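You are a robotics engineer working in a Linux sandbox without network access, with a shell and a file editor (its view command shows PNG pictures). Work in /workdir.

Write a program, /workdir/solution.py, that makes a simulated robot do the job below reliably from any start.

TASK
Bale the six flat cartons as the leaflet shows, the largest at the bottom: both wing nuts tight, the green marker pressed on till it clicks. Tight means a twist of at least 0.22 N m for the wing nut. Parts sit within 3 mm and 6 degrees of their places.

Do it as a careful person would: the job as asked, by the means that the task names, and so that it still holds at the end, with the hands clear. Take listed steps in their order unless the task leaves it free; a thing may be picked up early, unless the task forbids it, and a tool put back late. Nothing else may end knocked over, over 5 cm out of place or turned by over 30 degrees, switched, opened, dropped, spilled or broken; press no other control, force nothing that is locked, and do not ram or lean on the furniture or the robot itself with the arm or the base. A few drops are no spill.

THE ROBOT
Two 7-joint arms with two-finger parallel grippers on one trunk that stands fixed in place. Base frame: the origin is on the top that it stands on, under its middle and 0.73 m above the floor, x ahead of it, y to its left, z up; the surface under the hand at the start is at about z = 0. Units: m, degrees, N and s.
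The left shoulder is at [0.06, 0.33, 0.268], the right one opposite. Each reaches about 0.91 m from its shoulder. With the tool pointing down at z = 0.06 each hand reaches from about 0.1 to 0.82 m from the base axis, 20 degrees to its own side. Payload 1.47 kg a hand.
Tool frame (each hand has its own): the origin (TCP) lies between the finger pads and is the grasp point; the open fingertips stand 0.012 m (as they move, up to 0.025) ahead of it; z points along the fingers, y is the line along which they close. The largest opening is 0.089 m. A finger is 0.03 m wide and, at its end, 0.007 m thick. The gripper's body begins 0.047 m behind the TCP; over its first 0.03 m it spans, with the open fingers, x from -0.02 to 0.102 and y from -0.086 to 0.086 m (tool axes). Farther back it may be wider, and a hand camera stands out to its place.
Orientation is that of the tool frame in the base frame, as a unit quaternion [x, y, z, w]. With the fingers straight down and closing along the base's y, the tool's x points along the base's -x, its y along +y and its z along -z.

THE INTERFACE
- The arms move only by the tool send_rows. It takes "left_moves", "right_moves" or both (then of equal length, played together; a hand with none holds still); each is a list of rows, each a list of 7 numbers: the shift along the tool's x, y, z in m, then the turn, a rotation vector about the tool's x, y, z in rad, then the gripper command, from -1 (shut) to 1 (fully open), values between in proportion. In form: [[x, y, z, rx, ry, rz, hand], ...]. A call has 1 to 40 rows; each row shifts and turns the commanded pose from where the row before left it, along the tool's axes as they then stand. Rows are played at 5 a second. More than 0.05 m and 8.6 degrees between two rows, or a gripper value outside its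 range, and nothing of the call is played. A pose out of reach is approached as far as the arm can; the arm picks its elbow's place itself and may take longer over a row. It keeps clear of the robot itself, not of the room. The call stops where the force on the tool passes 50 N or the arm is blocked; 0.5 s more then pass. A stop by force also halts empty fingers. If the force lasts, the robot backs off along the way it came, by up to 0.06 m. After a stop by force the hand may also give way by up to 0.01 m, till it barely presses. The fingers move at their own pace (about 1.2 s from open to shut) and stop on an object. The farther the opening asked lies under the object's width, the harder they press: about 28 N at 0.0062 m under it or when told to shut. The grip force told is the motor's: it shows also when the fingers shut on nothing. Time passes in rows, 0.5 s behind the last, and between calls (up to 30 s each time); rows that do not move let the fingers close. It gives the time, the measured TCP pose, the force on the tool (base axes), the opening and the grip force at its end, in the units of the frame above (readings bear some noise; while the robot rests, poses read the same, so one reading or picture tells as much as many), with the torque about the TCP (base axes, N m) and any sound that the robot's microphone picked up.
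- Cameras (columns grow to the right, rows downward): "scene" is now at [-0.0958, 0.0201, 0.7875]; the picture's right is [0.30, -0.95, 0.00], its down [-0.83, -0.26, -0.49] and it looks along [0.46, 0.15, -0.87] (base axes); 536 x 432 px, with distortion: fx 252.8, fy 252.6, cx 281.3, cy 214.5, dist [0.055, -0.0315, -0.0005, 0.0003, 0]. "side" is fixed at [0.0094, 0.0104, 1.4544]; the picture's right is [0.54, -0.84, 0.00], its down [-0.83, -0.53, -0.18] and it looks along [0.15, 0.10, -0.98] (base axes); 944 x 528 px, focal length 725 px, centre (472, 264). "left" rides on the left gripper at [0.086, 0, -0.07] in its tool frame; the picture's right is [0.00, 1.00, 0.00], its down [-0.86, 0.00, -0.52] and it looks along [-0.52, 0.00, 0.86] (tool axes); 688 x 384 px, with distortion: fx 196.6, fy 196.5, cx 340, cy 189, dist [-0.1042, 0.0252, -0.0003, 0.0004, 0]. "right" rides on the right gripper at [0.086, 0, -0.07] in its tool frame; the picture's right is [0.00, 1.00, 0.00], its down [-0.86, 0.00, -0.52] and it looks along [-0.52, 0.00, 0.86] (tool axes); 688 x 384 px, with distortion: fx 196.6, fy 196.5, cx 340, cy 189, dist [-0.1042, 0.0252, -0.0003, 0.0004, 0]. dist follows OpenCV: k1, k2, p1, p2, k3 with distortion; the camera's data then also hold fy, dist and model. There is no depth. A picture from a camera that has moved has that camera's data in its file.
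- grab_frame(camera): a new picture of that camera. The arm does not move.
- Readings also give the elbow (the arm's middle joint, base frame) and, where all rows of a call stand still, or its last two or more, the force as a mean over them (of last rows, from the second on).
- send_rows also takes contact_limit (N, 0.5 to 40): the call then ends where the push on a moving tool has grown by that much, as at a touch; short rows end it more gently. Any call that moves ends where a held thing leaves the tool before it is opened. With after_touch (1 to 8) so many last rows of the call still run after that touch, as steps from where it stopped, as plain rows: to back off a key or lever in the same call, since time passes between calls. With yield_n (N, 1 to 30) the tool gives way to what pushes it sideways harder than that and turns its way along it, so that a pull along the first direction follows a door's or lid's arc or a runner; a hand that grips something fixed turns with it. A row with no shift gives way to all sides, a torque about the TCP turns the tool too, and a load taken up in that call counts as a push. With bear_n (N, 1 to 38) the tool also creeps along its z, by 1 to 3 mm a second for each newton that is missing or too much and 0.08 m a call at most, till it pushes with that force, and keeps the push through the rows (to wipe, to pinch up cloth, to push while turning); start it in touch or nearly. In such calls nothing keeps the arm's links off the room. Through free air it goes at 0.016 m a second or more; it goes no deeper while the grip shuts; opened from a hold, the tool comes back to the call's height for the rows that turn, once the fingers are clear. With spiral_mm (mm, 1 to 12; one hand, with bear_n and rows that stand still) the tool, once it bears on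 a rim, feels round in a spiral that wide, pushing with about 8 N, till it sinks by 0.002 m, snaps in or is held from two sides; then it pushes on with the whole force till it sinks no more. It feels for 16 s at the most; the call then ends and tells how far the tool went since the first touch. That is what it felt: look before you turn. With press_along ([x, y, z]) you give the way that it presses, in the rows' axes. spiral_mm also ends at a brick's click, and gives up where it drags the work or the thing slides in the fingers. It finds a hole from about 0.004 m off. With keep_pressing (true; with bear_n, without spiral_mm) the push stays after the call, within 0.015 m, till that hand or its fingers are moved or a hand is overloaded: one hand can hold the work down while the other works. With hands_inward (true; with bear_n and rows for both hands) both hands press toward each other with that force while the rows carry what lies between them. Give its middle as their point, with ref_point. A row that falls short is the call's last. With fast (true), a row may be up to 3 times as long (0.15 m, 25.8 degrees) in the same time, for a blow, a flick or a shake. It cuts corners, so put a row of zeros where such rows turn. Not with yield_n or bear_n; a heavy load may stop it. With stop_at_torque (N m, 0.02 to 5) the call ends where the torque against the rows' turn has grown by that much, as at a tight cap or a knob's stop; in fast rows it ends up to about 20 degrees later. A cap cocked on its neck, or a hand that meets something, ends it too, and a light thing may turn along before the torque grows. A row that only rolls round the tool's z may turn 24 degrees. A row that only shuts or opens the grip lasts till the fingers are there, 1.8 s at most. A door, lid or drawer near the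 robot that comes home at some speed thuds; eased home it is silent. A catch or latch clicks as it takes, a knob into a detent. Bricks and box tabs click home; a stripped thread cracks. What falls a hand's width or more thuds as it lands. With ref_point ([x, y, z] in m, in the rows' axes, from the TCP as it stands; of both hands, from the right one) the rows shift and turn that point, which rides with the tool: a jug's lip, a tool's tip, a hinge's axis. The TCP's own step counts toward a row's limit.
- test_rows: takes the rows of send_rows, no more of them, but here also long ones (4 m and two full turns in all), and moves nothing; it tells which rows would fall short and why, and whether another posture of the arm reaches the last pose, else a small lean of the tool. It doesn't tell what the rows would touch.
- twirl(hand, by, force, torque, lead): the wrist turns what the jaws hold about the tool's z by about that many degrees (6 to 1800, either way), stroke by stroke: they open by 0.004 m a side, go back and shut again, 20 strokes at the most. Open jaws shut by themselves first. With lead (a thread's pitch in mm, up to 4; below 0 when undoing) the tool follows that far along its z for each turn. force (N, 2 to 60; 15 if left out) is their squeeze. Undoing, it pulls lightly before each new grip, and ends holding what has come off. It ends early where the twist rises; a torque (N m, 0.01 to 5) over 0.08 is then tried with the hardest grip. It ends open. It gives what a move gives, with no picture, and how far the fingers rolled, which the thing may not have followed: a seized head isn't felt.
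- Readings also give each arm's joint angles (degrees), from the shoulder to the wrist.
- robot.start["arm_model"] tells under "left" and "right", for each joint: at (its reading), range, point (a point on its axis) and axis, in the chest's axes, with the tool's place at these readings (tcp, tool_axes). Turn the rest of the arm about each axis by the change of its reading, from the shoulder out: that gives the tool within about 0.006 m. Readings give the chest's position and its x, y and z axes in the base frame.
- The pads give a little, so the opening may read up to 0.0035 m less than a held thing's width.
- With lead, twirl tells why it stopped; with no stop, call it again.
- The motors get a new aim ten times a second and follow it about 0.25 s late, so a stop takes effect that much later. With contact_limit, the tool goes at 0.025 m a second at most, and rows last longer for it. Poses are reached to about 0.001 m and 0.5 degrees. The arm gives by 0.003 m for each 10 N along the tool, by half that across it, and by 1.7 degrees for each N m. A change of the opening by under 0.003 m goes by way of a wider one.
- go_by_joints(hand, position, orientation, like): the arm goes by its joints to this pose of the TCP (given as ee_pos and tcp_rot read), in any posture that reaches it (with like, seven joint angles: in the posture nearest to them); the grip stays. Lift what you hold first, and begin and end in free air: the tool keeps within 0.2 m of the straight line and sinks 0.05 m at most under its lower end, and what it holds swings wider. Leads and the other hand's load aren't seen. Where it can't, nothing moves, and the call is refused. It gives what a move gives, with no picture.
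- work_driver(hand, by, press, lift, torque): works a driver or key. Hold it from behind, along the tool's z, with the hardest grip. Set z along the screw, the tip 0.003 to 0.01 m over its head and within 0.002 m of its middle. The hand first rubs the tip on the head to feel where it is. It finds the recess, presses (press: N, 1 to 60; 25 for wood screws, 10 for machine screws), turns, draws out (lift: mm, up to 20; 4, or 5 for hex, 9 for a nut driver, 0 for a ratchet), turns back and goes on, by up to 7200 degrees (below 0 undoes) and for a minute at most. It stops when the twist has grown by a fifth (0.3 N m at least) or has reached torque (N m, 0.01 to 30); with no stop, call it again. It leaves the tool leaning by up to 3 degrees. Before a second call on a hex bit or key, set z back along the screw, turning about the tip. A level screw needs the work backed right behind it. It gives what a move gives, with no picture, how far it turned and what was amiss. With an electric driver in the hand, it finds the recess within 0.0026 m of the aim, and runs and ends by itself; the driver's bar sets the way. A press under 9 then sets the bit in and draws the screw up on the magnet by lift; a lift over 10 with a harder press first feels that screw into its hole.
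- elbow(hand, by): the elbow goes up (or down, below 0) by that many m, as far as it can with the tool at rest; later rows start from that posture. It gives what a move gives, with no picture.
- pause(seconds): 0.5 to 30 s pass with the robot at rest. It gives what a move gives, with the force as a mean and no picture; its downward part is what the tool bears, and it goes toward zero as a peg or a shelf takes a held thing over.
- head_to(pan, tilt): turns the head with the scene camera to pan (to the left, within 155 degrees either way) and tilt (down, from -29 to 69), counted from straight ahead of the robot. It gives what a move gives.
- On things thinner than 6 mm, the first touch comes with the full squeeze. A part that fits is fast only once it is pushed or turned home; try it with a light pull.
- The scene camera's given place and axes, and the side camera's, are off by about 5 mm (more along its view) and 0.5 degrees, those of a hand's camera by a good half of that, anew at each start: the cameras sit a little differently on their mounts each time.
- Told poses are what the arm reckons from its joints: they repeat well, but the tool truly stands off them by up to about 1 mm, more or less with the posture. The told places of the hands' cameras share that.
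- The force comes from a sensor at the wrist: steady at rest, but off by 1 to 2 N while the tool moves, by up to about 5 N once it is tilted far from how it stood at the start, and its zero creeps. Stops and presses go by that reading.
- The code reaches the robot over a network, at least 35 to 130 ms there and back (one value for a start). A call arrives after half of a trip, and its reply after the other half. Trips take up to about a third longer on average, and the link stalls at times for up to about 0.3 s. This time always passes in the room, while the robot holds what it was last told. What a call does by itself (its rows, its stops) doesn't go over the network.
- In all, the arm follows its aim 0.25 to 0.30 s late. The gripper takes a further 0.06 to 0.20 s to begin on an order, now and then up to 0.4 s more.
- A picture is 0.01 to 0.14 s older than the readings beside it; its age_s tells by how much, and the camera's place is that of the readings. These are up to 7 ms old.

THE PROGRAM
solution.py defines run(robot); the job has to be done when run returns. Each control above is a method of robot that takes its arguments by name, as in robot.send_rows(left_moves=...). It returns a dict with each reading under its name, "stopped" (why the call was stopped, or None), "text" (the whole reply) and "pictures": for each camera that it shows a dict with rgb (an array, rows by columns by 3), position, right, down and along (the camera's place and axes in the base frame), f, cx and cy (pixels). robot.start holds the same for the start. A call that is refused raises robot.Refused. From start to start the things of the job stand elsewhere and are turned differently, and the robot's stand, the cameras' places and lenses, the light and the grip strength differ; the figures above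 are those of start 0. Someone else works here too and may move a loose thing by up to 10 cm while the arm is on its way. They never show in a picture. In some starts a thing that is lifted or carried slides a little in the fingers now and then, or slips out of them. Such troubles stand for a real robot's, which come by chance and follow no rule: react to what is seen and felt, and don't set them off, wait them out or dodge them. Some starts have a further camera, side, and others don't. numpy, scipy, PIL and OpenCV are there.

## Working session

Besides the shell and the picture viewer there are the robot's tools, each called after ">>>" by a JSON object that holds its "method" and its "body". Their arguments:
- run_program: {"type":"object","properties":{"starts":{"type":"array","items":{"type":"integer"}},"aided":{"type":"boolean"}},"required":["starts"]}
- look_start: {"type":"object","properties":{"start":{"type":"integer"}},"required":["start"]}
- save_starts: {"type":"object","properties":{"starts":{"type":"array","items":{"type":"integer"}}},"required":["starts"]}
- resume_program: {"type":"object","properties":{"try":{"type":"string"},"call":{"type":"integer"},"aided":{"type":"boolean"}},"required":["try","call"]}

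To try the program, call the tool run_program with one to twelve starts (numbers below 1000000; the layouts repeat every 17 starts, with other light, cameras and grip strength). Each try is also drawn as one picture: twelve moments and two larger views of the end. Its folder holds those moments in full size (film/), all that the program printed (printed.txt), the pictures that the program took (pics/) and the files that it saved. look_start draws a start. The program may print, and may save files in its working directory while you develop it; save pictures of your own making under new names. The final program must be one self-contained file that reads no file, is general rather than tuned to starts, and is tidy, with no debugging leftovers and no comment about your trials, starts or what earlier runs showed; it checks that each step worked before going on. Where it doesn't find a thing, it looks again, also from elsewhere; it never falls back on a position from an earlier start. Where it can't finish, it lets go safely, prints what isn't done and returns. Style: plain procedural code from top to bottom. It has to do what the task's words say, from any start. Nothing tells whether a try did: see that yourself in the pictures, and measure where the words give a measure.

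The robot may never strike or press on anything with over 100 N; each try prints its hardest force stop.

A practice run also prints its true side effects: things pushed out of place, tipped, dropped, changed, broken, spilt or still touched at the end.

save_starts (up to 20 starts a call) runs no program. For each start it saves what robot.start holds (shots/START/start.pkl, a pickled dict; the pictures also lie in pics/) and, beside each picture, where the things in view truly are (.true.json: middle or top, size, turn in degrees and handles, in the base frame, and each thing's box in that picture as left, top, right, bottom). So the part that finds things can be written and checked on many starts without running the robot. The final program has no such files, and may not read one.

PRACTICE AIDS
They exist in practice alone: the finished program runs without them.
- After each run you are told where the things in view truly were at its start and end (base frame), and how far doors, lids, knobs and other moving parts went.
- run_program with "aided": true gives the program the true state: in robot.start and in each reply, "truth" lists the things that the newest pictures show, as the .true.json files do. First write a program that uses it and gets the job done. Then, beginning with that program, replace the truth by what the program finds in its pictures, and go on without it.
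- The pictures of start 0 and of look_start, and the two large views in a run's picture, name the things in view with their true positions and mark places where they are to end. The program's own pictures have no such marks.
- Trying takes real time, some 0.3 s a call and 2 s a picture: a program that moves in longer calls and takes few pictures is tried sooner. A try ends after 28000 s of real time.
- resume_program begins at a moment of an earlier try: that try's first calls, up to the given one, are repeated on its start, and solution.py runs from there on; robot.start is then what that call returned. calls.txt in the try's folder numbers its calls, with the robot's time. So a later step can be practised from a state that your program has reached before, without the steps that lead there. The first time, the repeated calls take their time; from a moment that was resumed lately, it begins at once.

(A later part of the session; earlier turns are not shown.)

```bash
cd /workdir && cat src/1_head.py && cat src/2_motion.py
```

```text
"""Bale six flat cartons: posts, cartons from large to small, press bar, wing nuts, marker.

Lengths are in m, angles in degrees. A spot is a pose of a hand's TCP, written as
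[x, y, z, yaw, lean about x, lean about y]; with all three angles 0 the fingers point
straight down and close along the base's y.
"""
from types import SimpleNamespace

import cv2
import numpy as np
from scipy import ndimage
from scipy.optimize import least_squares
from scipy.spatial.transform import Rotation

# The parts. Places on the board are counted from its middle, with y along the studs.
BOARD_SIZE, BOARD_TOP = (0.24, 0.29), 0.020
HOLES = np.array([[0.102, 0.06], [0.102, -0.06], [-0.102, 0.06], [-0.102, -0.06]])
HOLE_RADIUS = 0.0085
STUDS, STUD_TOP = np.array([[0.0, -0.12], [0.0, 0.12]]), 0.100
POST_RADIUS, POST_FOOT, POST_TOP = 0.008, 0.003, 0.083
CARTONS = {'large': (0.18, 0.22), 'medium': (0.155, 0.19), 'small': (0.13, 0.16)}
CARTON_THICK, RACK_FLOOR = 0.0069, 0.008
STACK_TOP = BOARD_TOP + 6 * CARTON_THICK
BAR_SIZE, BAR_THICK, PIN_TOP = (0.27, 0.032), 0.016, 0.028
BAR_TOP = STACK_TOP + BAR_THICK
HUB_RADIUS, HUB_TOP, WING_SPAN, NUT_TOP, PITCH = 0.0095, 0.012, 0.046, 0.023, 0.00125
MARKER_RADIUS, MARKER_TOP = 0.014, 0.018
TIGHT = 0.5  # N m, well over the 0.22 that is asked for

# The robot.
HANDS = ('right', 'left')
SHOULDER = {'left': np.array([0.06, 0.33, 0.268]), 'right': np.array([0.06, -0.33, 0.268])}
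DOWN = np.diag([-1.0, 1.0, -1.0])
OPEN = 0.0888
HIGH = 0.33  # a hand at this height is over everything on the table

bot = SimpleNamespace(robot=None, reading=None, busy=None, aim={}, width={}, offset={}, mount={}, lens={}, sounds=[])
job = SimpleNamespace(board=None, blocks={}, loose={}, done=[])


class Trouble(Exception):
    """A step did not work out."""


class Slipped(Trouble):
    """What the hand carried has left the fingers."""


# ---------------------------------------------------------------- poses and moves

def wrap(angle, period=360.0):
    return (angle + period / 2) % period - period / 2


def heading(yaw):
    return np.array([np.cos(np.radians(yaw)), np.sin(np.radians(yaw))])


def yaw_of(vector):
    return np.degrees(np.arctan2(vector[1], vector[0]))


def turned(points, yaw):
    c, s = heading(yaw)
    return np.asarray(points, float) @ np.array([[c, s], [-s, c]])


def on_board(points):
    return job.board[:2] + turned(points, job.board[2])


def spot(xy, z, yaw, lean=(0.0, 0.0)):
    return np.array([xy[0], xy[1], z, yaw, lean[0], lean[1]], float)


def shifted(place, by):
    return place + np.r_[by, np.zeros(6 - len(by))]


def at_height(place, z):
    return shifted(place, [0, 0, z - place[2]])


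def axes_of(place):
    """The tool's axes at a spot, as columns."""
    lean = Rotation.from_rotvec([place[4], place[5], 0], degrees=True)
    return (lean * Rotation.from_euler('z', place[3], degrees=True)).as_matrix() @ DOWN


def measured(hand):
    """The spot where the hand is, by the newest reading."""
    axes = Rotation.from_quat(bot.reading[hand + '_tcp_rot']).as_matrix()
    lean = np.cross([0, 0, -1], axes[:, 2]) / np.sinc(np.arccos(np.clip(-axes[2, 2], -1, 1)) / np.pi)
    upright = Rotation.from_rotvec(-lean).as_matrix() @ axes @ DOWN
    position = np.array(bot.reading[hand + '_ee_pos']) - bot.offset[hand]
    return np.r_[position, yaw_of(upright[:, 0]), np.degrees(lean[:2])]


def bearing(hand, xy):
    return yaw_of(np.asarray(xy)[:2] - SHOULDER[hand][:2])


def roll_of(hand, place):
    """The wrist's roll at a spot, from 0 to 360; the wrist cannot pass through either end."""
    return (place[3] - bearing(hand, place)) % 360


def tip_reach(width):
    """How far the fingertips stand ahead of the TCP at this opening."""
    return np.sqrt(0.055 ** 2 - (width / 2 - 0.0089) ** 2) - 0.030


def opening(hand):
    return bot.reading[hand + '_opening']


def note(reply):
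    bot.reading = reply
    bot.sounds += [line for line in reply['text'].split('\n') if line.startswith('heard')]


def play(hand, path, **options):
    """Send a path of (spot, opening) as rows. Returns why it was stopped, or None."""
    for first in range(0, len(path), 40):
        last, rows = bot.aim[hand], []
        for place, width in path[first:first + 40]:
            axes = axes_of(last)
            turn = Rotation.from_matrix(axes.T @ axes_of(place)).as_rotvec()
            rows.append([*map(float, (place[:3] - last[:3]) @ axes), *map(float, turn),
                         float(np.clip(2 * width / OPEN - 1, -1, 1))])
            last, bot.width[hand] = place, width
        note(bot.robot.send_rows(**{hand + '_moves': rows}, **options))
        stopped = bot.reading['stopped']
        miss = measured(hand) - last
        miss[3] = wrap(miss[3])
        # Rows count from the commanded pose, which the readings show only with some scatter.
        lost = stopped or 'bear_n' in options or np.linalg.norm(miss[:3]) > 0.003 or np.abs(miss[3:]).max() > 2
        bot.aim[hand] = last + miss * (1.0 if lost else 0.4)
        if stopped and 'left the tool' in stopped:
            raise Slipped('it slipped out of the fingers')
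        if stopped:
            return stopped
    return None


def line(hand, start, goal, step=0.04):
    """Spots a row apart, along a straight line on which the wrist stays within its range."""
    count = max(1, int(np.ceil(np.linalg.norm(goal[:3] - start[:3]) / step)))
    while True:
        spots = np.linspace(start, goal, count + 1)
        rolls = np.linspace(roll_of(hand, start), roll_of(hand, goal), count + 1)
        spots[:, 3] = rolls + [bearing(hand, place) for place in spots]
        if np.linalg.norm(wrap(np.diff(spots[:, 3:], axis=0)), axis=1).max() < 8:
            return list(spots[1:])
        count += 1


def move(hand, goal, width=None, step=0.04, **options):
    width = bot.width[hand] if width is None else width
    return play(hand, [(place, width) for place in line(hand, bot.aim[hand], goal, step)], **options)


def feel(hand, goal, force):
    """Go slowly toward a spot; True if something stopped the hand on the way."""
    return move(hand, goal, step=0.004, contact_limit=force) is not None


def rise(hand, z, step=0.04):
    if bot.aim[hand][2] < z:
        move(hand, at_height(bot.aim[hand], z), step=step)


def grip(hand, width):
    play(hand, [(bot.aim[hand], width)])
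    return opening(hand)


def roll(hand, by, sink=0.0, rest=0, **options):
    """Turn the hand about the vertical, anticlockwise from above, and then rest for some rows."""
    count = int(np.ceil(abs(by) / 20))
    path = [(shifted(bot.aim[hand], [0, 0, -sink * i / count, by * i / count]), bot.width[hand])
            for i in range(1, count + 1)]
    return play(hand, path + path[-1:] * rest, **options)


def press(hand, force, **options):
    return play(hand, [(bot.aim[hand], bot.width[hand])] * 5, bear_n=force, **options)


# ---------------------------------------------------------------- keeping clear

def block(xy, yaw, size, top):
    """An obstacle: a box that stands on the table."""
    return np.array([xy[0], xy[1], yaw, size[0] / 2, size[1] / 2, top])


def box_points(x, y, z, gap=0.016):
    ticks = [np.linspace(low, high, int(abs(high - low) / gap) + 2) for low, high in (x, y, z)]
    return np.stack(np.meshgrid(*ticks), -1).reshape(-1, 3)


def hand_points(width, load=None):
    """Points that fill the gripper and its load, in the tool's frame."""
    tip, inner, knuckle = tip_reach(width), width / 2, 0.054 + 0.4 * width
    finger = np.vstack([box_points((-0.015, 0.015), (inner, inner + 0.007), (tip - 0.012, tip)),
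                        box_points((-0.015, 0.015), (inner, inner + 0.013), (tip - 0.04, tip - 0.012)),
                        box_points((-0.015, 0.015), (inner, (inner + knuckle) / 2), (tip - 0.06, tip - 0.045)),
                        box_points((-0.015, 0.015), (inner, knuckle), (tip - 0.09, tip - 0.064))])
    return np.vstack([finger, finger * [1, -1, 1], np.zeros((0, 3)) if load is None else load,
                      box_points((-0.03, 0.03), (-0.053, 0.053), (-0.08, -0.047)),
                      box_points((0.04, 0.11), (-0.02, 0.02), (-0.095, -0.047), 0.024),
                      box_points((-0.06, 0.04), (-0.053, 0.053), (-0.15, -0.08), 0.04),
                      box_points((-0.045, 0.045), (-0.045, 0.045), (-0.32, -0.17), 0.05)])


def wrist_of(hand, place):
    along = axes_of(place)[:, 2]
    back = place[:3] - 0.246 * along
    inward = np.r_[SHOULDER[hand][:2] - back[:2], 0]
    inward -= along * (inward @ along)
    return back + 0.076 * inward / np.linalg.norm(inward)


def strain(hand, place):
    """How near a spot is to the limits of the arm: under 1 it is within them."""
    stretch = np.linalg.norm(wrist_of(hand, place) - SHOULDER[hand])
    radius = np.linalg.norm(place[:2] - SHOULDER[hand][:2])
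    return max(abs(stretch - 0.395) / 0.25, abs(roll_of(hand, place) - 180) / 166, 0.205 / radius)


def clearance(spots, points, skip=()):
    """The least distance from these points of a hand, at any of the spots, to an obstacle."""
    cloud = np.vstack([points @ axes_of(place).T + place[:3] for place in spots])
    least = 1.0
    for name, blocks in job.blocks.items():
        for x, y, yaw, half_x, half_y, top in ([] if name in skip else blocks):
            near = cloud[cloud[:, 2] < top + 0.05]
            if len(near):
                aside = np.maximum(np.abs(turned(near[:, :2] - [x, y], -yaw)) - [half_x, half_y], 0)
                least = min(least, np.hypot(np.hypot(*aside.T), np.maximum(near[:, 2] - top, 0)).min())
    return least


def choose(options, skip=(), load=None):
    """Of options (hand, spots, opening), the one with the most room around it and the least strain."""
    best, best_score = None, -np.inf
    for hand, spots, width in options:
        worst = max(strain(hand, place) for place in spots)
        if worst < 1:
            room = clearance(spots, hand_points(width, load), skip)
            score = min(room, 0.015) / 0.015 - max(worst - 0.75, 0) - 0.1 * worst + 0.1 * (hand == bot.busy)
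            if room > 0 and score > best_score:
                best, best_score = (hand, spots, width), score
    if best is None:
        raise Trouble('no hand can get there')
    return best


def travel(hand, goal, width=None, load=None):
    """Go to a spot in free air: up, across as low as is clear, and down."""
    width = bot.width[hand] if width is None else width
    points = hand_points(max(width, opening(hand)), load)
    start = bot.aim[hand]
    lowest = min(start[2], goal[2])
    wanted = min(0.018, 0.9 * clearance([start, goal], points))
    best, best_room = None, -1.0
    for z in np.arange(lowest, max(HIGH, start[2], goal[2]) + 0.07, 0.03):
        corners = [start, at_height(start, max(z, start[2])), at_height(goal, max(z, goal[2])), goal]
        across = line(hand, corners[1], corners[2])
        if best is not None and max(strain(hand, place) for place in across) > 1:
            break
        room = clearance(across, points)
        if room > best_room:
            best, best_room = corners, room
        if room >= wanted:
            break
    if best_room <= 0:
        raise Trouble('there is no clear way')
    path = [(place, width) for a, b in zip(best, best[1:]) if np.abs(a - b).max() > 1e-4 for place in line(hand, a, b)]
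    if play(hand, path) or np.linalg.norm(measured(hand)[:3] - goal[:3]) > 0.01:
        raise Trouble('the arm was held up on its way')
    if bot.reading[hand + '_elbow'][2] < 0.5 and abs(bot.reading[hand + '_joint angles'][2]) > 35:
        note(bot.robot.elbow(hand=hand, by=0.1))


def raise_elbow(hand, goal):
    """Go to a high spot in the posture with the elbow over the shoulder."""
    side = 1 if hand == 'right' else -1
    like = [side * bearing(hand, goal), -25, 0, 125, 0, 80, side * (180 - roll_of(hand, goal))]
    note(bot.robot.go_by_joints(hand=hand, position=[*map(float, goal[:3] + bot.offset[hand])], like=[*map(float, like)],
                                orientation=[*map(float, Rotation.from_matrix(axes_of(goal)).as_quat())]))
    bot.aim[hand] = measured(hand)


def park(hand):
    xy = SHOULDER[hand][:2] + [0.18, 0.24 if hand == 'left' else -0.24]
    if np.linalg.norm(bot.aim[hand][:2] - xy) > 0.02:
        travel(hand, spot(xy, HIGH, bearing(hand, xy) + np.clip(roll_of(hand, bot.aim[hand]), 120, 240)))


def use(hand):
    """Get the other hand out of this one's way."""
    park('left' if hand == 'right' else 'right')
    bot.busy = hand
```

```bash
cd /workdir && cat src/3_vision.py && cat src/4_steps.py
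```

```text
# ---------------------------------------------------------------- pictures

def look(hand):
    """A picture from a hand at rest."""
    note(bot.robot.pause(seconds=0.5))
    return SimpleNamespace(hand=hand, place=measured(hand), **bot.robot.grab_frame(camera=hand)['pictures'][hand])


def camera_of(view):
    """The camera's place and axes, corrected for the way it sits on its mount."""
    axes = np.array([view.right, view.down, view.along], float).T
    mount = bot.mount[view.hand]
    return view.position + axes @ mount[:3] - bot.offset[view.hand], axes @ Rotation.from_rotvec(mount[3:]).as_matrix()


def distort(view, x, y):
    k1, k2, p1, p2, k3 = getattr(view, 'dist', np.zeros(5))
    r2 = x * x + y * y
    gain = 1 + r2 * (k1 + r2 * (k2 + r2 * k3))
    return x * gain + 2 * p1 * x * y + p2 * (r2 + 2 * x * x), y * gain + p1 * (r2 + 2 * y * y) + 2 * p2 * x * y


def project(view, points):
    """The pixels (column, row) at which points show."""
    origin, axes = camera_of(view)
    local = (np.asarray(points, float) - origin) @ axes
    depth = np.maximum(local[..., 2], 1e-3)
    x, y = distort(view, np.clip(local[..., 0] / depth, -2.5, 2.5), np.clip(local[..., 1] / depth, -2.5, 2.5))
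    return np.stack([view.f * x + view.cx, getattr(view, 'fy', view.f) * y + view.cy], -1)


def at_level(xy, z):
    xy = np.asarray(xy, float)
    return np.concatenate([xy, np.broadcast_to(z, xy.shape[:-1])[..., None]], -1)


# ---------------------------------------------------------------- getting to know the table

def remember(kind, places):
    """Note where the loose things of a kind lie; they are obstacles too."""
    size, top = {'post': ((0.014, 0.014), POST_TOP), 'bar': (BAR_SIZE, BAR_THICK), 'nut': ((WING_SPAN, 0.016), NUT_TOP),
                 'marker': ((0.026, 0.026), MARKER_TOP),
                 **{name: ((long, CARTON_THICK), RACK_FLOOR + short) for name, (short, long) in CARTONS.items()}}[kind]
    job.loose[kind] = list(places)
    job.blocks[kind] = [block(place, place[2], size, top) for place in places]


def fix_board(board):
    job.board = np.asarray(board, float)
    job.blocks['board'] = [block(board, board[2], BOARD_SIZE, BOARD_TOP)]
    job.blocks['studs'] = [block(xy, 0, (0.008, 0.008), STUD_TOP) for xy in on_board(STUDS)]


def within_reach(hand, xy, low=0.25, high=0.62):
    away = np.asarray(xy)[:2] - SHOULDER[hand][:2]
    return SHOULDER[hand][:2] + away * np.clip(np.linalg.norm(away), low, high) / np.linalg.norm(away)


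def survey():
    """Look the table over from high up."""
    views = []
    for hand, yaw, stations in (('left', 90, (0.44, 0.22)), ('right', -90, (-0.27, -0.07, 0.13))):
        use(hand)
        for y in stations:
            travel(hand, spot((0.35, y), HIGH, yaw), OPEN)
            views.append(look(hand))
    return views


def calibrate(hand):
    """Learn from the board how this hand's camera is mounted and how its readings stand off."""
    use(hand)
    _, (touch,), _ = choose([(hand, [spot(xy, BOARD_TOP + tip_reach(0), bearing(hand, xy) + 180)], 0)
                             for xy in on_board([[0, 0], [0, -0.04], [0, 0.04]])], skip=('board',))
    travel(hand, shifted(touch, [0, 0, 0.012]), 0)
    if not feel(hand, shifted(touch, [0, 0, -0.012]), 3):
        raise Trouble('the board is not where it was seen')
    bot.offset[hand] = np.array([0, 0, measured(hand)[2] - touch[2]])
    bot.aim[hand] = measured(hand)
    views = []
    for wrist, aside in ((45, (0, 0.04)), (135, (-0.04, 0)), (225, (0, -0.04)), (315, (0.02, 0))):
        xy = within_reach(hand, job.board[:2] + aside, high=0.66)
        travel(hand, spot(xy, 0.17, bearing(hand, xy) + wrist), OPEN)
        views.append(look(hand))
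    fit_mount(hand, views)


# ---------------------------------------------------------------- taking and fitting parts

def grasps(kind, place):
    """The ways to take a thing, as (spot, opening)."""
    both_ways = (place[2], place[2] + 180)
    if kind == 'post':
        return [(spot(place, 0.060, yaw), 0.032) for yaw in range(0, 360, 15)]
    if kind == 'marker':
        return [(spot(place, 0.029, yaw), 0.046) for yaw in range(0, 360, 15)]
    if kind == 'nut':
        return [(spot(place, 0.028, yaw), 0.036) for yaw in both_ways]
    if kind == 'bar':
        return [(spot(place[:2] - off * heading(yaw), 0.028, yaw), width)
                for yaw in both_ways for off in (0.02, 0.032) for width in (0.05, 0.041)]
    return [(spot(place, RACK_FLOOR + CARTONS[kind][0] - 0.001, yaw), 0.028) for yaw in both_ways]


def load_of(kind):
    """Points that fill a carried thing, in the tool's frame."""
    if kind in CARTONS:
        short, long = CARTONS[kind]
        return box_points((-long / 2, long / 2), (0, 0), (0, short + 0.003), 0.025)
    return {'post': box_points((-0.008, 0.008), (-0.008, 0.008), (0, 0.06)),
            'bar': box_points((-0.17, 0.115), (-0.016, 0.016), (0.02, 0.03)),
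            'nut': box_points((-0.023, 0.023), (0, 0), (0.01, 0.03)),
            'marker': box_points((-0.014, 0.014), (-0.014, 0.014), (0.02, 0.03))}[kind]


def holds(hand, kind):
    width = {'post': 2 * POST_RADIUS, 'bar': BAR_SIZE[1], 'nut': 2 * HUB_RADIUS, 'marker': 2 * MARKER_RADIUS}
    return -0.004 < opening(hand) - width.get(kind, CARTON_THICK) < 0.003


def take(kind, goals):
    """Pick up a thing with a hand that also reaches one of the goals. Returns the hand and the grasp's height."""
    hands = [hand for hand in HANDS if any(strain(hand, goal) < 1 for goal in goals)]
    for attempt in range(8):
        if not job.loose[kind]:
            search(kind)
        place, others = job.loose[kind][0], job.loose[kind][1:]
        remember(kind, others)
        try:
            hand, (grasp, hover), width = choose([(hand, [grasp, shifted(grasp, [0, 0, 0.07])], width)
                                                  for hand in hands for grasp, width in grasps(kind, place)])
        finally:
            remember(kind, [place] + others)
        use(hand)
        travel(hand, hover, width)
        seen = locate(kind, look(hand), place)
        remember(kind, others if seen is None else [seen] + others)
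        if seen is None or np.linalg.norm(seen[:2] - place[:2]) > 0.004 or abs(seen[2] - place[2]) > 4:
            continue
        grasp = spot(seen[:2] + turned(grasp[:2] - place[:2], seen[2] - place[2]), grasp[2], grasp[3] + seen[2] - place[2])
        move(hand, shifted(grasp, [0, 0, 0.045]))
        if not feel(hand, grasp, 5):
            height = measured(hand)[2]
            grip(hand, 0)
            if holds(hand, kind):
                remember(kind, others)
                return hand, height
        grip(hand, width)
        rise(hand, hover[2])
    raise Trouble(f'the {kind} could not be picked up')


def fit(hand, kind, target, yaws, drop, rim, seat):
    """Carry the held part over its target and lower it past the rim to the seat.

    drop is how far the part's underside is below the TCP.
    """
    load = load_of(kind)
    _, (over,), _ = choose([(hand, [spot(target, rim + drop + 0.025, yaw)], opening(hand)) for yaw in yaws], load=load)
    travel(hand, over, load=load)
    middle = held(kind, look(hand), drop)
    for count, nudge in enumerate(np.array([[0, 0], [0, 0], [3, 0], [-3, 0], [0, 3], [0, -3], [6, 0], [-6, 0]]) / 1000):
        if not holds(hand, kind):
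            raise Slipped('it is no longer in the fingers')
        goal = spot(target + turned(nudge - middle, over[3]), rim + drop, over[3])
        halfway = goal[2] - (rim - seat) / 2
        move(hand, shifted(goal, [0, 0, 0.008]))
        feel(hand, at_height(goal, seat + drop - 0.006), 3)
        if measured(hand)[2] > goal[2] - 0.002 and count == 0:
            drop, before = max(drop, measured(hand)[2] - rim), middle
            middle = held(kind, look(hand), drop)
            if np.linalg.norm(middle - before) > 0.0015:
                rise(hand, rim + drop + 0.008)
                continue
        if measured(hand)[2] > seat + drop + 0.003:
            press(hand, 8, spiral_mm=4)
        if measured(hand)[2] < halfway:
            return
        rise(hand, rim + drop + 0.008)
        middle = held(kind, look(hand), drop)
    raise Trouble(f'the {kind} does not go on')


def let_go(hand, width):
    grip(hand, width)
    rise(hand, bot.aim[hand][2] + 0.05)


EVERY_WAY = range(0, 360, 15)


def set_post(hole):
    hand, height = take('post', [spot(hole, 0.11, yaw) for yaw in EVERY_WAY])
    drop = height - POST_FOOT
    rise(hand, height + 0.04, step=0.015)
    fit(hand, 'post', hole, EVERY_WAY, drop, BOARD_TOP, POST_FOOT)
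    let_go(hand, 0.032)
    job.blocks.setdefault('posts', []).append(block(hole, 0, (0.014, 0.014), POST_TOP))


def laying_spot(kind, level, yaw, slope, pitch, width, bite, ahead):
    """The hand's spot when a carton stands on its near edge and its far edge lies on the lower finger."""
    short = CARTONS[kind][0]
    out = np.r_[heading(job.board[2]), 0]
    up = np.array([0, 0, 1.0])
    (cos_s, sin_s), (cos_p, sin_p) = heading(slope), heading(pitch)
    edge = np.r_[job.board[:2], level] + out * (ahead - short / 2) + short * (out * cos_s + up * sin_s)
    tcp = edge + (up * cos_p - out * sin_p) * width / 2 + (out * cos_p + up * sin_p) * (tip_reach(width) - bite)
    return spot(tcp, tcp[2], yaw, (90 - pitch) * heading(job.board[2] + 90))


def lay_carton(kind, level):
    """Stand a carton on the pile by its near edge and lower its far edge on the opening fingers."""
    short, long = CARTONS[kind]
    ahead = 0.005 if kind == 'large' else 0.012
    stands = [laying_spot(kind, level, job.board[2] + side, 50, 50, CARTON_THICK, 0.026, ahead) for side in (90, -90)]
    hand, height = take(kind, stands)
    stand = min(stands, key=lambda place: strain(hand, place))
    rise(hand, height + 0.06, step=0.02)
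    travel(hand, shifted(stand, [*0.02 * heading(job.board[2]), 0.11]), load=load_of(kind))
    if not holds(hand, kind):
        raise Slipped('it is no longer in the fingers')
    for aside in (0, 0.005, -0.005, 0.01, -0.01):
        shift = aside * heading(job.board[2] + 90)
        move(hand, shifted(stand, [*(shift + 0.008 * heading(job.board[2])), 0.06]))
        feel(hand, shifted(stand, [*shift, 0.0005]), 4)
        if measured(hand)[2] < stand[2] + 0.012:
            break
    else:
        raise Trouble('the carton does not go down between the studs')
    last_slope, path = np.degrees(np.arcsin(0.021 / short)), []
    for share in np.arange(1, 17) / 16:
        width = CARTON_THICK + (0.085 - CARTON_THICK) * min(1, 1.15 * share)
        place = laying_spot(kind, level, stand[3], 50 + (last_slope - 50) * share, 50 + 13 * share ** 1.5, width,
                            0.026 - 0.006 * share, ahead - 0.005 * share)
        path.append((shifted(place, shift), width))
    play(hand, path)
    move(hand, shifted(bot.aim[hand], -0.035 * axes_of(bot.aim[hand])[:, 2]), step=0.005)
    rise(hand, 0.15)


def push_edge(kind, level, side):
    """Push a carton's edge in to its line with the shut fingers; side is the edge's outward normal on the board."""
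    side = np.array(side, float)
    line_at = side * (np.array(CARTONS[kind]) / 2 + 0.0065)
    z, options = level + 0.002 + tip_reach(0), []
    for along in ((0.0,) if side[0] else (0.045, -0.045)):
        inner = line_at + [along, 0]
        for yaw in job.board[2] + yaw_of(side) + np.array([90, -90]):
            options += [(hand, [spot(on_board(inner + 0.02 * side), z, yaw), spot(on_board(inner), z, yaw)], 0) for hand in HANDS]
    hand, (outer, inner) = choose(options, skip=('board', 'pile'))[:2]
    use(hand)
    travel(hand, shifted(outer, [0, 0, 0.014]), 0)
    if not feel(hand, outer, 3):
        feel(hand, inner, 5)
        move(hand, shifted(bot.aim[hand], 0.2 * (outer - inner)[:2]))
    rise(hand, z + 0.03)


def view_of_pile():
    hand = bot.busy
    xy = within_reach(hand, job.board, high=0.68)
    _, (over,) = choose([(hand, [spot(xy, 0.21, job.board[2] + side)], OPEN) for side in (90, -90)])[:2]
    travel(hand, over, OPEN)
    return look(hand)


def square_carton(kind, level):
    for attempt in range(5):
        out = overhang(kind, level, view_of_pile())
        sides = [side for side in out if out[side] > (0.0012 if attempt == 0 else 0.0018)]
        if not sides:
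            job.blocks['pile'] = [block(job.board, job.board[2], CARTONS['large'], level + CARTON_THICK)]
            return
        for side in sides:
            push_edge(kind, level, side)
    raise Trouble(f'a {kind} carton does not lie in the middle')


def set_bar():
    yaws = job.board[2] + np.array([90, -90])
    hand, drop = take('bar', [spot(job.board, 0.15, yaw) for yaw in yaws])
    rise(hand, drop + 0.03, step=0.01)
    fit(hand, 'bar', job.board[:2], yaws, drop, STUD_TOP, STACK_TOP)
    let_go(hand, 0.05)
    job.blocks['bale'] = [block(job.board, job.board[2] + 90, BAR_SIZE, BAR_TOP)]


def twist(hand):
    return bot.reading[hand + '_moment'][2]


def screw(hand, start, to_tight):
    """Turn a nut down by half turns, from the spot where its wings lie between the fingers.

    It stops just short of the bar, or goes on till it is tight. Returns the spot to go on from.
    """
    lowest = BAR_TOP + 0.028
    for stroke in range(30):
        if not to_tight and start[2] < lowest + 0.002:
            return start
        move(hand, start, 0.062)
        slack = twist(hand)
        grip(hand, 0)
        if not holds(hand, 'nut'):
            raise Trouble('the wing nut is not between the fingers')
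        if roll(hand, -180, PITCH / 2, stop_at_torque=0.25):
            while roll_of(hand, bot.aim[hand]) > 20 and twist(hand) - slack < TIGHT:
                roll(hand, -5, rest=4)
            if twist(hand) - slack >= TIGHT:
                grip(hand, 0.062)
                return None
        grip(hand, 0.062)
        start = spot(start, max(start[2] - PITCH / 2, lowest), bot.aim[hand][3] + 180)
    raise Trouble('a wing nut does not get tight')


def start_nut(stud):
    """Put a nut on a stud and catch its thread. Returns the hand and the spot to go on from."""
    hand, drop = take('nut', [spot(stud, 0.15, yaw) for yaw in EVERY_WAY])
    rise(hand, drop + 0.03, step=0.015)
    fit(hand, 'nut', stud, [bearing(hand, stud) + 290], drop, STUD_TOP, BAR_TOP + 0.008)
    start = spot(stud, BAR_TOP + 0.008 + 0.028, bot.aim[hand][3])
    for stroke in range(2):
        grip(hand, 0.062)
        move(hand, start)
        grip(hand, 0)
        roll(hand, -180, bear_n=4)
    grip(hand, 0.062)
    return hand, shifted(start, [0, 0, -PITCH])


def set_marker():
    hand, drop = take('marker', [spot(job.board, 0.15, yaw) for yaw in EVERY_WAY])
    rise(hand, drop + 0.03, step=0.015)
    bot.sounds.clear()
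    fit(hand, 'marker', job.board[:2], EVERY_WAY, drop, STACK_TOP + PIN_TOP, BAR_TOP)
    for force in (8, 12, 16):
        if not bot.sounds:
            press(hand, force)
    let_go(hand, 0.046)
    if not bot.sounds:
        raise Trouble('the marker did not click')


def again(step, *arguments):
    """Do a step, and do it anew if the part slips away."""
    for attempt in range(4):
        try:
            return step(*arguments)
        except Slipped as slip:
            rise(bot.busy, 0.2)
            take_stock(survey())
    raise Trouble('the part keeps slipping out of the fingers')


def bale():
    for hand in HANDS:
        xy = SHOULDER[hand][:2] + [0.18, 0.24 if hand == 'left' else -0.24]
        raise_elbow(hand, spot(xy, HIGH, bearing(hand, xy) + 180))
    take_stock(survey())
    for hand in HANDS:
        calibrate(hand)
    for hole in on_board(HOLES):
        again(set_post, hole)
    for count, kind in enumerate(['large', 'large', 'medium', 'medium', 'small', 'small']):
        again(lay_carton, kind, BOARD_TOP + count * CARTON_THICK)
        square_carton(kind, BOARD_TOP + count * CARTON_THICK)
    again(set_bar)
    first, second = on_board(STUDS)
    first_hand, resume = again(start_nut, first)
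    resume = screw(first_hand, resume, False)
    rise(first_hand, 0.16)
    hand, start = again(start_nut, second)
    screw(hand, start, True)
    rise(hand, 0.16)
    if resume is not None:
        use(first_hand)
        travel(first_hand, at_height(resume, 0.15), 0.062)
        screw(first_hand, resume, True)
        rise(first_hand, 0.16)
    again(set_marker)


def run(robot):
    bot.robot, bot.reading = robot, robot.start
    for hand in HANDS:
        bot.offset[hand], bot.mount[hand] = np.zeros(3), np.zeros(6)
        bot.aim[hand], bot.width[hand] = measured(hand), opening(hand)
    job.blocks['robot'] = [block(SHOULDER[hand], 0, (0.12, 0.12), 0.3) for hand in HANDS] + [block((0.0, 0.0), 0, (0.16, 0.09), 0.12)]
    try:
        bale()
    except (Trouble, robot.Refused) as trouble:
        print('Not finished:', trouble)
        raise
    for hand in HANDS:
        park(hand)
```

```bash
cd /workdir && cat dev/build.sh dev/wrap.py dev/stubs.py dev/mont.py dev/x1.py; ls runs; ls runs/025_start11 runs/025_start11/v | head -120
```

```text
#!/bin/bash
# build.sh [final|dev|stub] [extra.py]
cd /workdir; cat src/*.py > solution.py
[ "$1" = final ] && exit
python - "$@" <<'PY'
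import sys
w=open('dev/wrap.py').read()
if sys.argv[1]=='stub': w=w.replace('#STUBS',open('dev/stubs.py').read())
if len(sys.argv)>2: w+=open(sys.argv[2]).read()
open('solution.py','a').write(w)
PY
python -c "import ast;ast.parse(open('solution.py').read())"


# ================= DEV WRAPPER (not part of the final program) =================
import pickle, functools, traceback, time, os
np.set_printoptions(precision=4, suppress=True, linewidth=220)
DEV = SimpleNamespace(log=open('log.txt', 'w'), truth=[], n=0, tag='x', calls=0, stack=[], events=[])
def L(*a):
    print(f"{DEV.calls:4d} {bot.reading['clock'] if bot.reading else 0:7.1f}", '  ' * len(DEV.stack), *a, file=DEV.log, flush=True)
NAMES = {'post': 'guide post', 'bar': 'press bar', 'nut': 'wing nut', 'marker': 'bale marker', 'large': 'large flat', 'medium': 'medium flat', 'small': 'small flat', 'leaflet': 'leaflet'}
def T(kind, truth=None):
    return [t for t in (DEV.truth if truth is None else truth) if NAMES[kind] in t['name']]
def nearest(kind, p):
    ts = T(kind)
    return min(ts, key=lambda t: np.linalg.norm(np.array(t['centre'][:len(p)]) - p)) if ts else None
def brief(t):
    return t and (t['centre'], t['yaw'], t['tilt'])
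class Spy:
    def __init__(self, robot): self.r = robot; self.Refused = robot.Refused; self.start = robot.start
    def __getattr__(self, name):
        def call(**kw):
            r = getattr(self.r, name)(**kw); DEV.calls += 1
            t = r.get('truth')
            if t is not None: DEV.truth = t['things'] if isinstance(t, dict) else t
            if name in ('send_rows', 'go_by_joints', 'elbow'):
                h = kw.get('hand') or ('left' if 'left_moves' in kw else 'right')
                opt = {k: v for k, v in kw.items() if not k.endswith('moves') and name == 'send_rows'}
                heard = [l for l in r['text'].split('\n') if l.startswith('heard')]
                L('.', h[0], len(kw.get(h + '_moves', [])), opt or (name if name != 'send_rows' else ''), r[h + '_ee_pos'], 'w', r[h + '_opening'], 'F', r[h + '_contact_force'], 'Mz', r[h + '_moment'][2], 'J', np.round(r[h + '_joint angles']).astype(int).tolist(), (r['stopped'] or '')[:75].replace('stopped in ', '').replace('the force on the tool changed', 'TOUCH'), heard or '')
                if heard or (r['stopped'] and not any(k in r['stopped'] for k in ('changed by', 'torque grew', 'it sank'))):
                    DEV.events.append((DEV.calls, '/'.join(DEV.stack[1:3]), (r['stopped'] or '').split(':')[1][:30] if r['stopped'] else '', *heard))
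            return r
        return call
def traced(name, show=True):
    f = globals()[name]
    @functools.wraps(f)
    def g(*a, **k):
        args = ' '.join(str(x) for x in a if isinstance(x, (str, float, int, tuple)) or (isinstance(x, np.ndarray) and x.size < 7))
        L('>', name, args); DEV.stack.append(name + ':' + ''.join(x for x in a if isinstance(x, str)))
        try:
            r = f(*a, **k)
        except Exception as e:
            DEV.stack.pop(); L('!', name, repr(e)); raise
        DEV.stack.pop()
        if show and r is not None: L('<', name, r)
        return r
    globals()[name] = g
_look = look
def look(hand):
    v = _look(hand); DEV.n += 1
    tag = DEV.stack[-1].replace(':', '_') if DEV.stack else 'x'
    d = dict(vars(v)); d.update(truth=DEV.truth, mount=bot.mount[hand].copy(), offset=bot.offset[hand].copy(), board=job.board, opening=opening(hand), stack=list(DEV.stack), call=DEV.calls)
    d['rgb'] = cv2.imencode('.png', v.rgb)[1]
    os.makedirs('v', exist_ok=True); pickle.dump(d, open(f'v/{DEV.n:03d}_{tag}.pkl', 'wb')); v.truth = DEV.truth
    L('look', DEV.n, tag)
    return v
#STUBS
for _n in ('calibrate', 'set_post', 'lay_carton', 'square_carton', 'push_edge', 'set_bar', 'start_nut', 'screw', 'set_marker', 'take', 'fit', 'locate', 'held', 'overhang', 'search', 'bale'):
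    if _n in globals(): traced(_n)
traced('survey', False)
_run = run
def run(robot):
    try:
        _run(Spy(robot))
    except Exception as e:
        print(traceback.format_exc(), file=DEV.log, flush=True); print('EXC', repr(e)[:200], DEV.calls)
    print('events', DEV.events)
def tplace(t): return np.array([*t['centre'][:2], t['yaw']])
def is_loose(kind, t):
    if job.board is None: return True
    q = np.abs(turned(np.array(t['centre'][:2]) - job.board[:2], -job.board[2]))
    return not (q[0] < 0.12 and q[1] < 0.145)
def take_stock(views):
    truth = {(t['name'], tuple(t['centre'])): t for v in views for t in v.truth}.values()
    if job.board is None:
        fix_board([*(np.mean([t['centre'][:2] for t in T('post', truth)], 0) + [0.07, 0.285]), 0])
        job.blocks['holder'] = [block(job.board[:2] - [0.07, 0.285], 0, (0.09, 0.09), 0.022)]
        t = T('leaflet', truth)[0]; out = heading(t['yaw'] + 90)
        job.blocks['leaflet'] = [block(np.array(t['centre'][:2]) + out * (k * 0.17 / 6 / 2 - 0.012), t['yaw'] + 90, (0.217 - k * 0.17 / 6, 0.42), 0.265 * (k + 1) / 6) for k in range(6)]
        job.blocks['wall'] = [block((0.83, 0), 0, (0.2, 3), 1.0)]
    for kind in ('post', 'bar', 'nut', 'marker', *CARTONS):
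        remember(kind, sorted([tplace(t) * [1, 1, kind not in ('post', 'marker')] for t in T(kind, truth) if is_loose(kind, t)], key=lambda p: p[1]))
        L('stock', kind, [brief(t) for t in T(kind, truth)])
def search(kind):
    take_stock(survey())
    if not job.loose[kind]: raise Trouble('no ' + kind)
def fit_mount(hand, views):
    L('offset', bot.offset[hand])
def locate(kind, view, place):
    t = nearest(kind, place[:2]); L('truth', brief(t))
    if t is None or np.linalg.norm(tplace(t)[:2] - place[:2]) > 0.12 or not is_loose(kind, t): return None
    if np.linalg.norm(tplace(t)[:2] - place[:2]) > 0.004: DEV.events.append((DEV.calls, kind, 'moved', (tplace(t) - place).round(3).tolist()))
    if t['tilt'] > 20 and kind not in CARTONS or t['tilt'] < 70 and kind in CARTONS: raise Trouble(kind + ' lies wrong ' + str(brief(t)))
    return np.array([*t['centre'][:2], 0 if kind in ('post', 'marker') else place[2] + wrap(t['yaw'] - place[2], 180)])
def held(kind, view, drop):
    t = nearest(kind, view.place[:3]); rel = np.r_[turned(np.array(t['centre'][:2]) - view.place[:2], -view.place[3]), t['centre'][2] - view.place[2]]
    L('truth held', brief(t), rel, round(wrap(t['yaw'] - view.place[3], 180), 1))
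    return rel[:2]
def overhang(kind, level, view):
    t = max([t for t in T(kind) if not is_loose(kind, t)], key=lambda t: t['centre'][2]); L('truth', brief(t)); d = np.array(t['centre'][:2]) - job.board[:2]
    if t['tilt'] > 5 or abs(t['centre'][2] - level - 0.0035) > 0.004: raise Trouble('carton lies wrong ' + str(brief(t)))
    e = abs(np.radians(wrap(t['yaw'] - 90, 180))) * 0.03
    return {(0, 1): d[1], (0, -1): -d[1], (1, 0): d[0] + e * (d[0] > 0), (-1, 0): -d[0] + e * (d[0] <= 0)}
import sys,pickle,numpy as np,cv2
# usage: mont.py out cols scale [crop=x0,y0,x1,y1] files...
out,cols,sc=sys.argv[1],int(sys.argv[2]),float(sys.argv[3]); fs=sys.argv[4:]; crop=None
if fs[0].startswith('crop='): crop=[int(v) for v in fs[0][5:].split(',')]; fs=fs[1:]
ims=[]
for f in fs:
    im=pickle.load(open(f,'rb'))['rgb'][...,::-1] if f.endswith('.pkl') else cv2.imread(f)
    if crop: im=im[crop[1]:crop[3],crop[0]:crop[2]]
    im=cv2.resize(np.ascontiguousarray(im),None,fx=sc,fy=sc,interpolation=cv2.INTER_CUBIC if sc>1 else cv2.INTER_AREA)
    cv2.putText(im,f.split('/')[-1][:-4],(3,12),0,0.45,(0,255,255),1); ims.append(im)
H=max(i.shape[0] for i in ims); W=max(i.shape[1] for i in ims)
ims=[cv2.copyMakeBorder(i,0,H-i.shape[0],0,W-i.shape[1],0) for i in ims]
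while len(ims)%cols: ims.append(np.zeros_like(ims[0]))
cv2.imwrite('/workdir/pics/'+out+'.png',np.vstack([np.hstack(ims[i:i+cols]) for i in range(0,len(ims),cols)]))
def bale():
    hand = 'left'; bot.width[hand] = 0; bot.busy = hand
    fix_board([0.315, 0.1, 0])
    c = spot([0.4169, 0.0407], 0.0773, bot.aim[hand][3])
    for mode in ('spiral', 'rub3'):
        for d in ((1.2, 0), (0, 1.2), (-1.5, -1), (2, 2), (0, -3)):
            rise(hand, 0.085); move(hand, shifted(c, [d[0] / 1000, d[1] / 1000, 0.006]))
            feel(hand, shifted(c, [d[0] / 1000, d[1] / 1000, -0.02]), 3); z0 = measured(hand)[2]; t0 = bot.reading['clock']
            if mode == 'spiral': press(hand, 8, spiral_mm=4)
            else:
                a = bot.aim[hand].copy(); k = np.arange(1, 41)
                path = [(shifted(a, [*(0.00008 * i * heading(i * 30)), 0]), 0) for i in k]
                play(hand, path, bear_n=3)
            m = measured(hand); t = nearest('post', m[:3])
            print(mode, d, round(z0, 4), ((m - c)[:3] * 1000).round(1), brief(t), (bot.reading['stopped'] or '')[30:70], round(bot.reading['clock'] - t0), bot.reading['left_contact_force'])
            if m[2] < 0.07:
                move(hand, at_height(c, m[2]))
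            rise(hand, 0.085, step=0.01)
    raise Trouble('end')
002_start0
003_start0
004_start0
005_start0
006_start0
007_start0
008_start0
009_start0
010_start0
011_start0
012_start0
013_start0
014_start0
015_start0
016_start0
017_start0
018_start0
019_start0
020_start0
021_start0
022_start1
023_start1
024_start1
025_start11
025_start2
025_start6
runs/025_start11:
calls.txt
film
film.png
log.txt
pics
printed.txt
solution.py
v

runs/025_start11/v:
001_survey_.pkl
002_survey_.pkl
003_survey_.pkl
004_survey_.pkl
005_survey_.pkl
006_calibrate_right.pkl
007_calibrate_right.pkl
008_calibrate_right.pkl
009_calibrate_right.pkl
010_calibrate_left.pkl
011_calibrate_left.pkl
012_calibrate_left.pkl
013_calibrate_left.pkl
014_take_post.pkl
015_fit_leftpost.pkl
016_take_post.pkl
017_fit_leftpost.pkl
018_take_post.pkl
019_fit_leftpost.pkl
020_take_post.pkl
021_fit_leftpost.pkl
022_take_large.pkl
023_square_carton_large.pkl
024_square_carton_large.pkl
025_take_large.pkl
026_square_carton_large.pkl
027_square_carton_large.pkl
028_take_medium.pkl
029_square_carton_medium.pkl
030_square_carton_medium.pkl
031_take_medium.pkl
032_square_carton_medium.pkl
033_square_carton_medium.pkl
034_take_small.pkl
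035_square_carton_small.pkl
036_square_carton_small.pkl
037_take_small.pkl
038_square_carton_small.pkl
039_square_carton_small.pkl
040_take_bar.pkl
041_fit_rightbar.pkl
042_take_nut.pkl
043_fit_rightnut.pkl
044_take_nut.pkl
045_fit_leftnut.pkl
046_take_marker.pkl
047_fit_rightmarker.pkl
```

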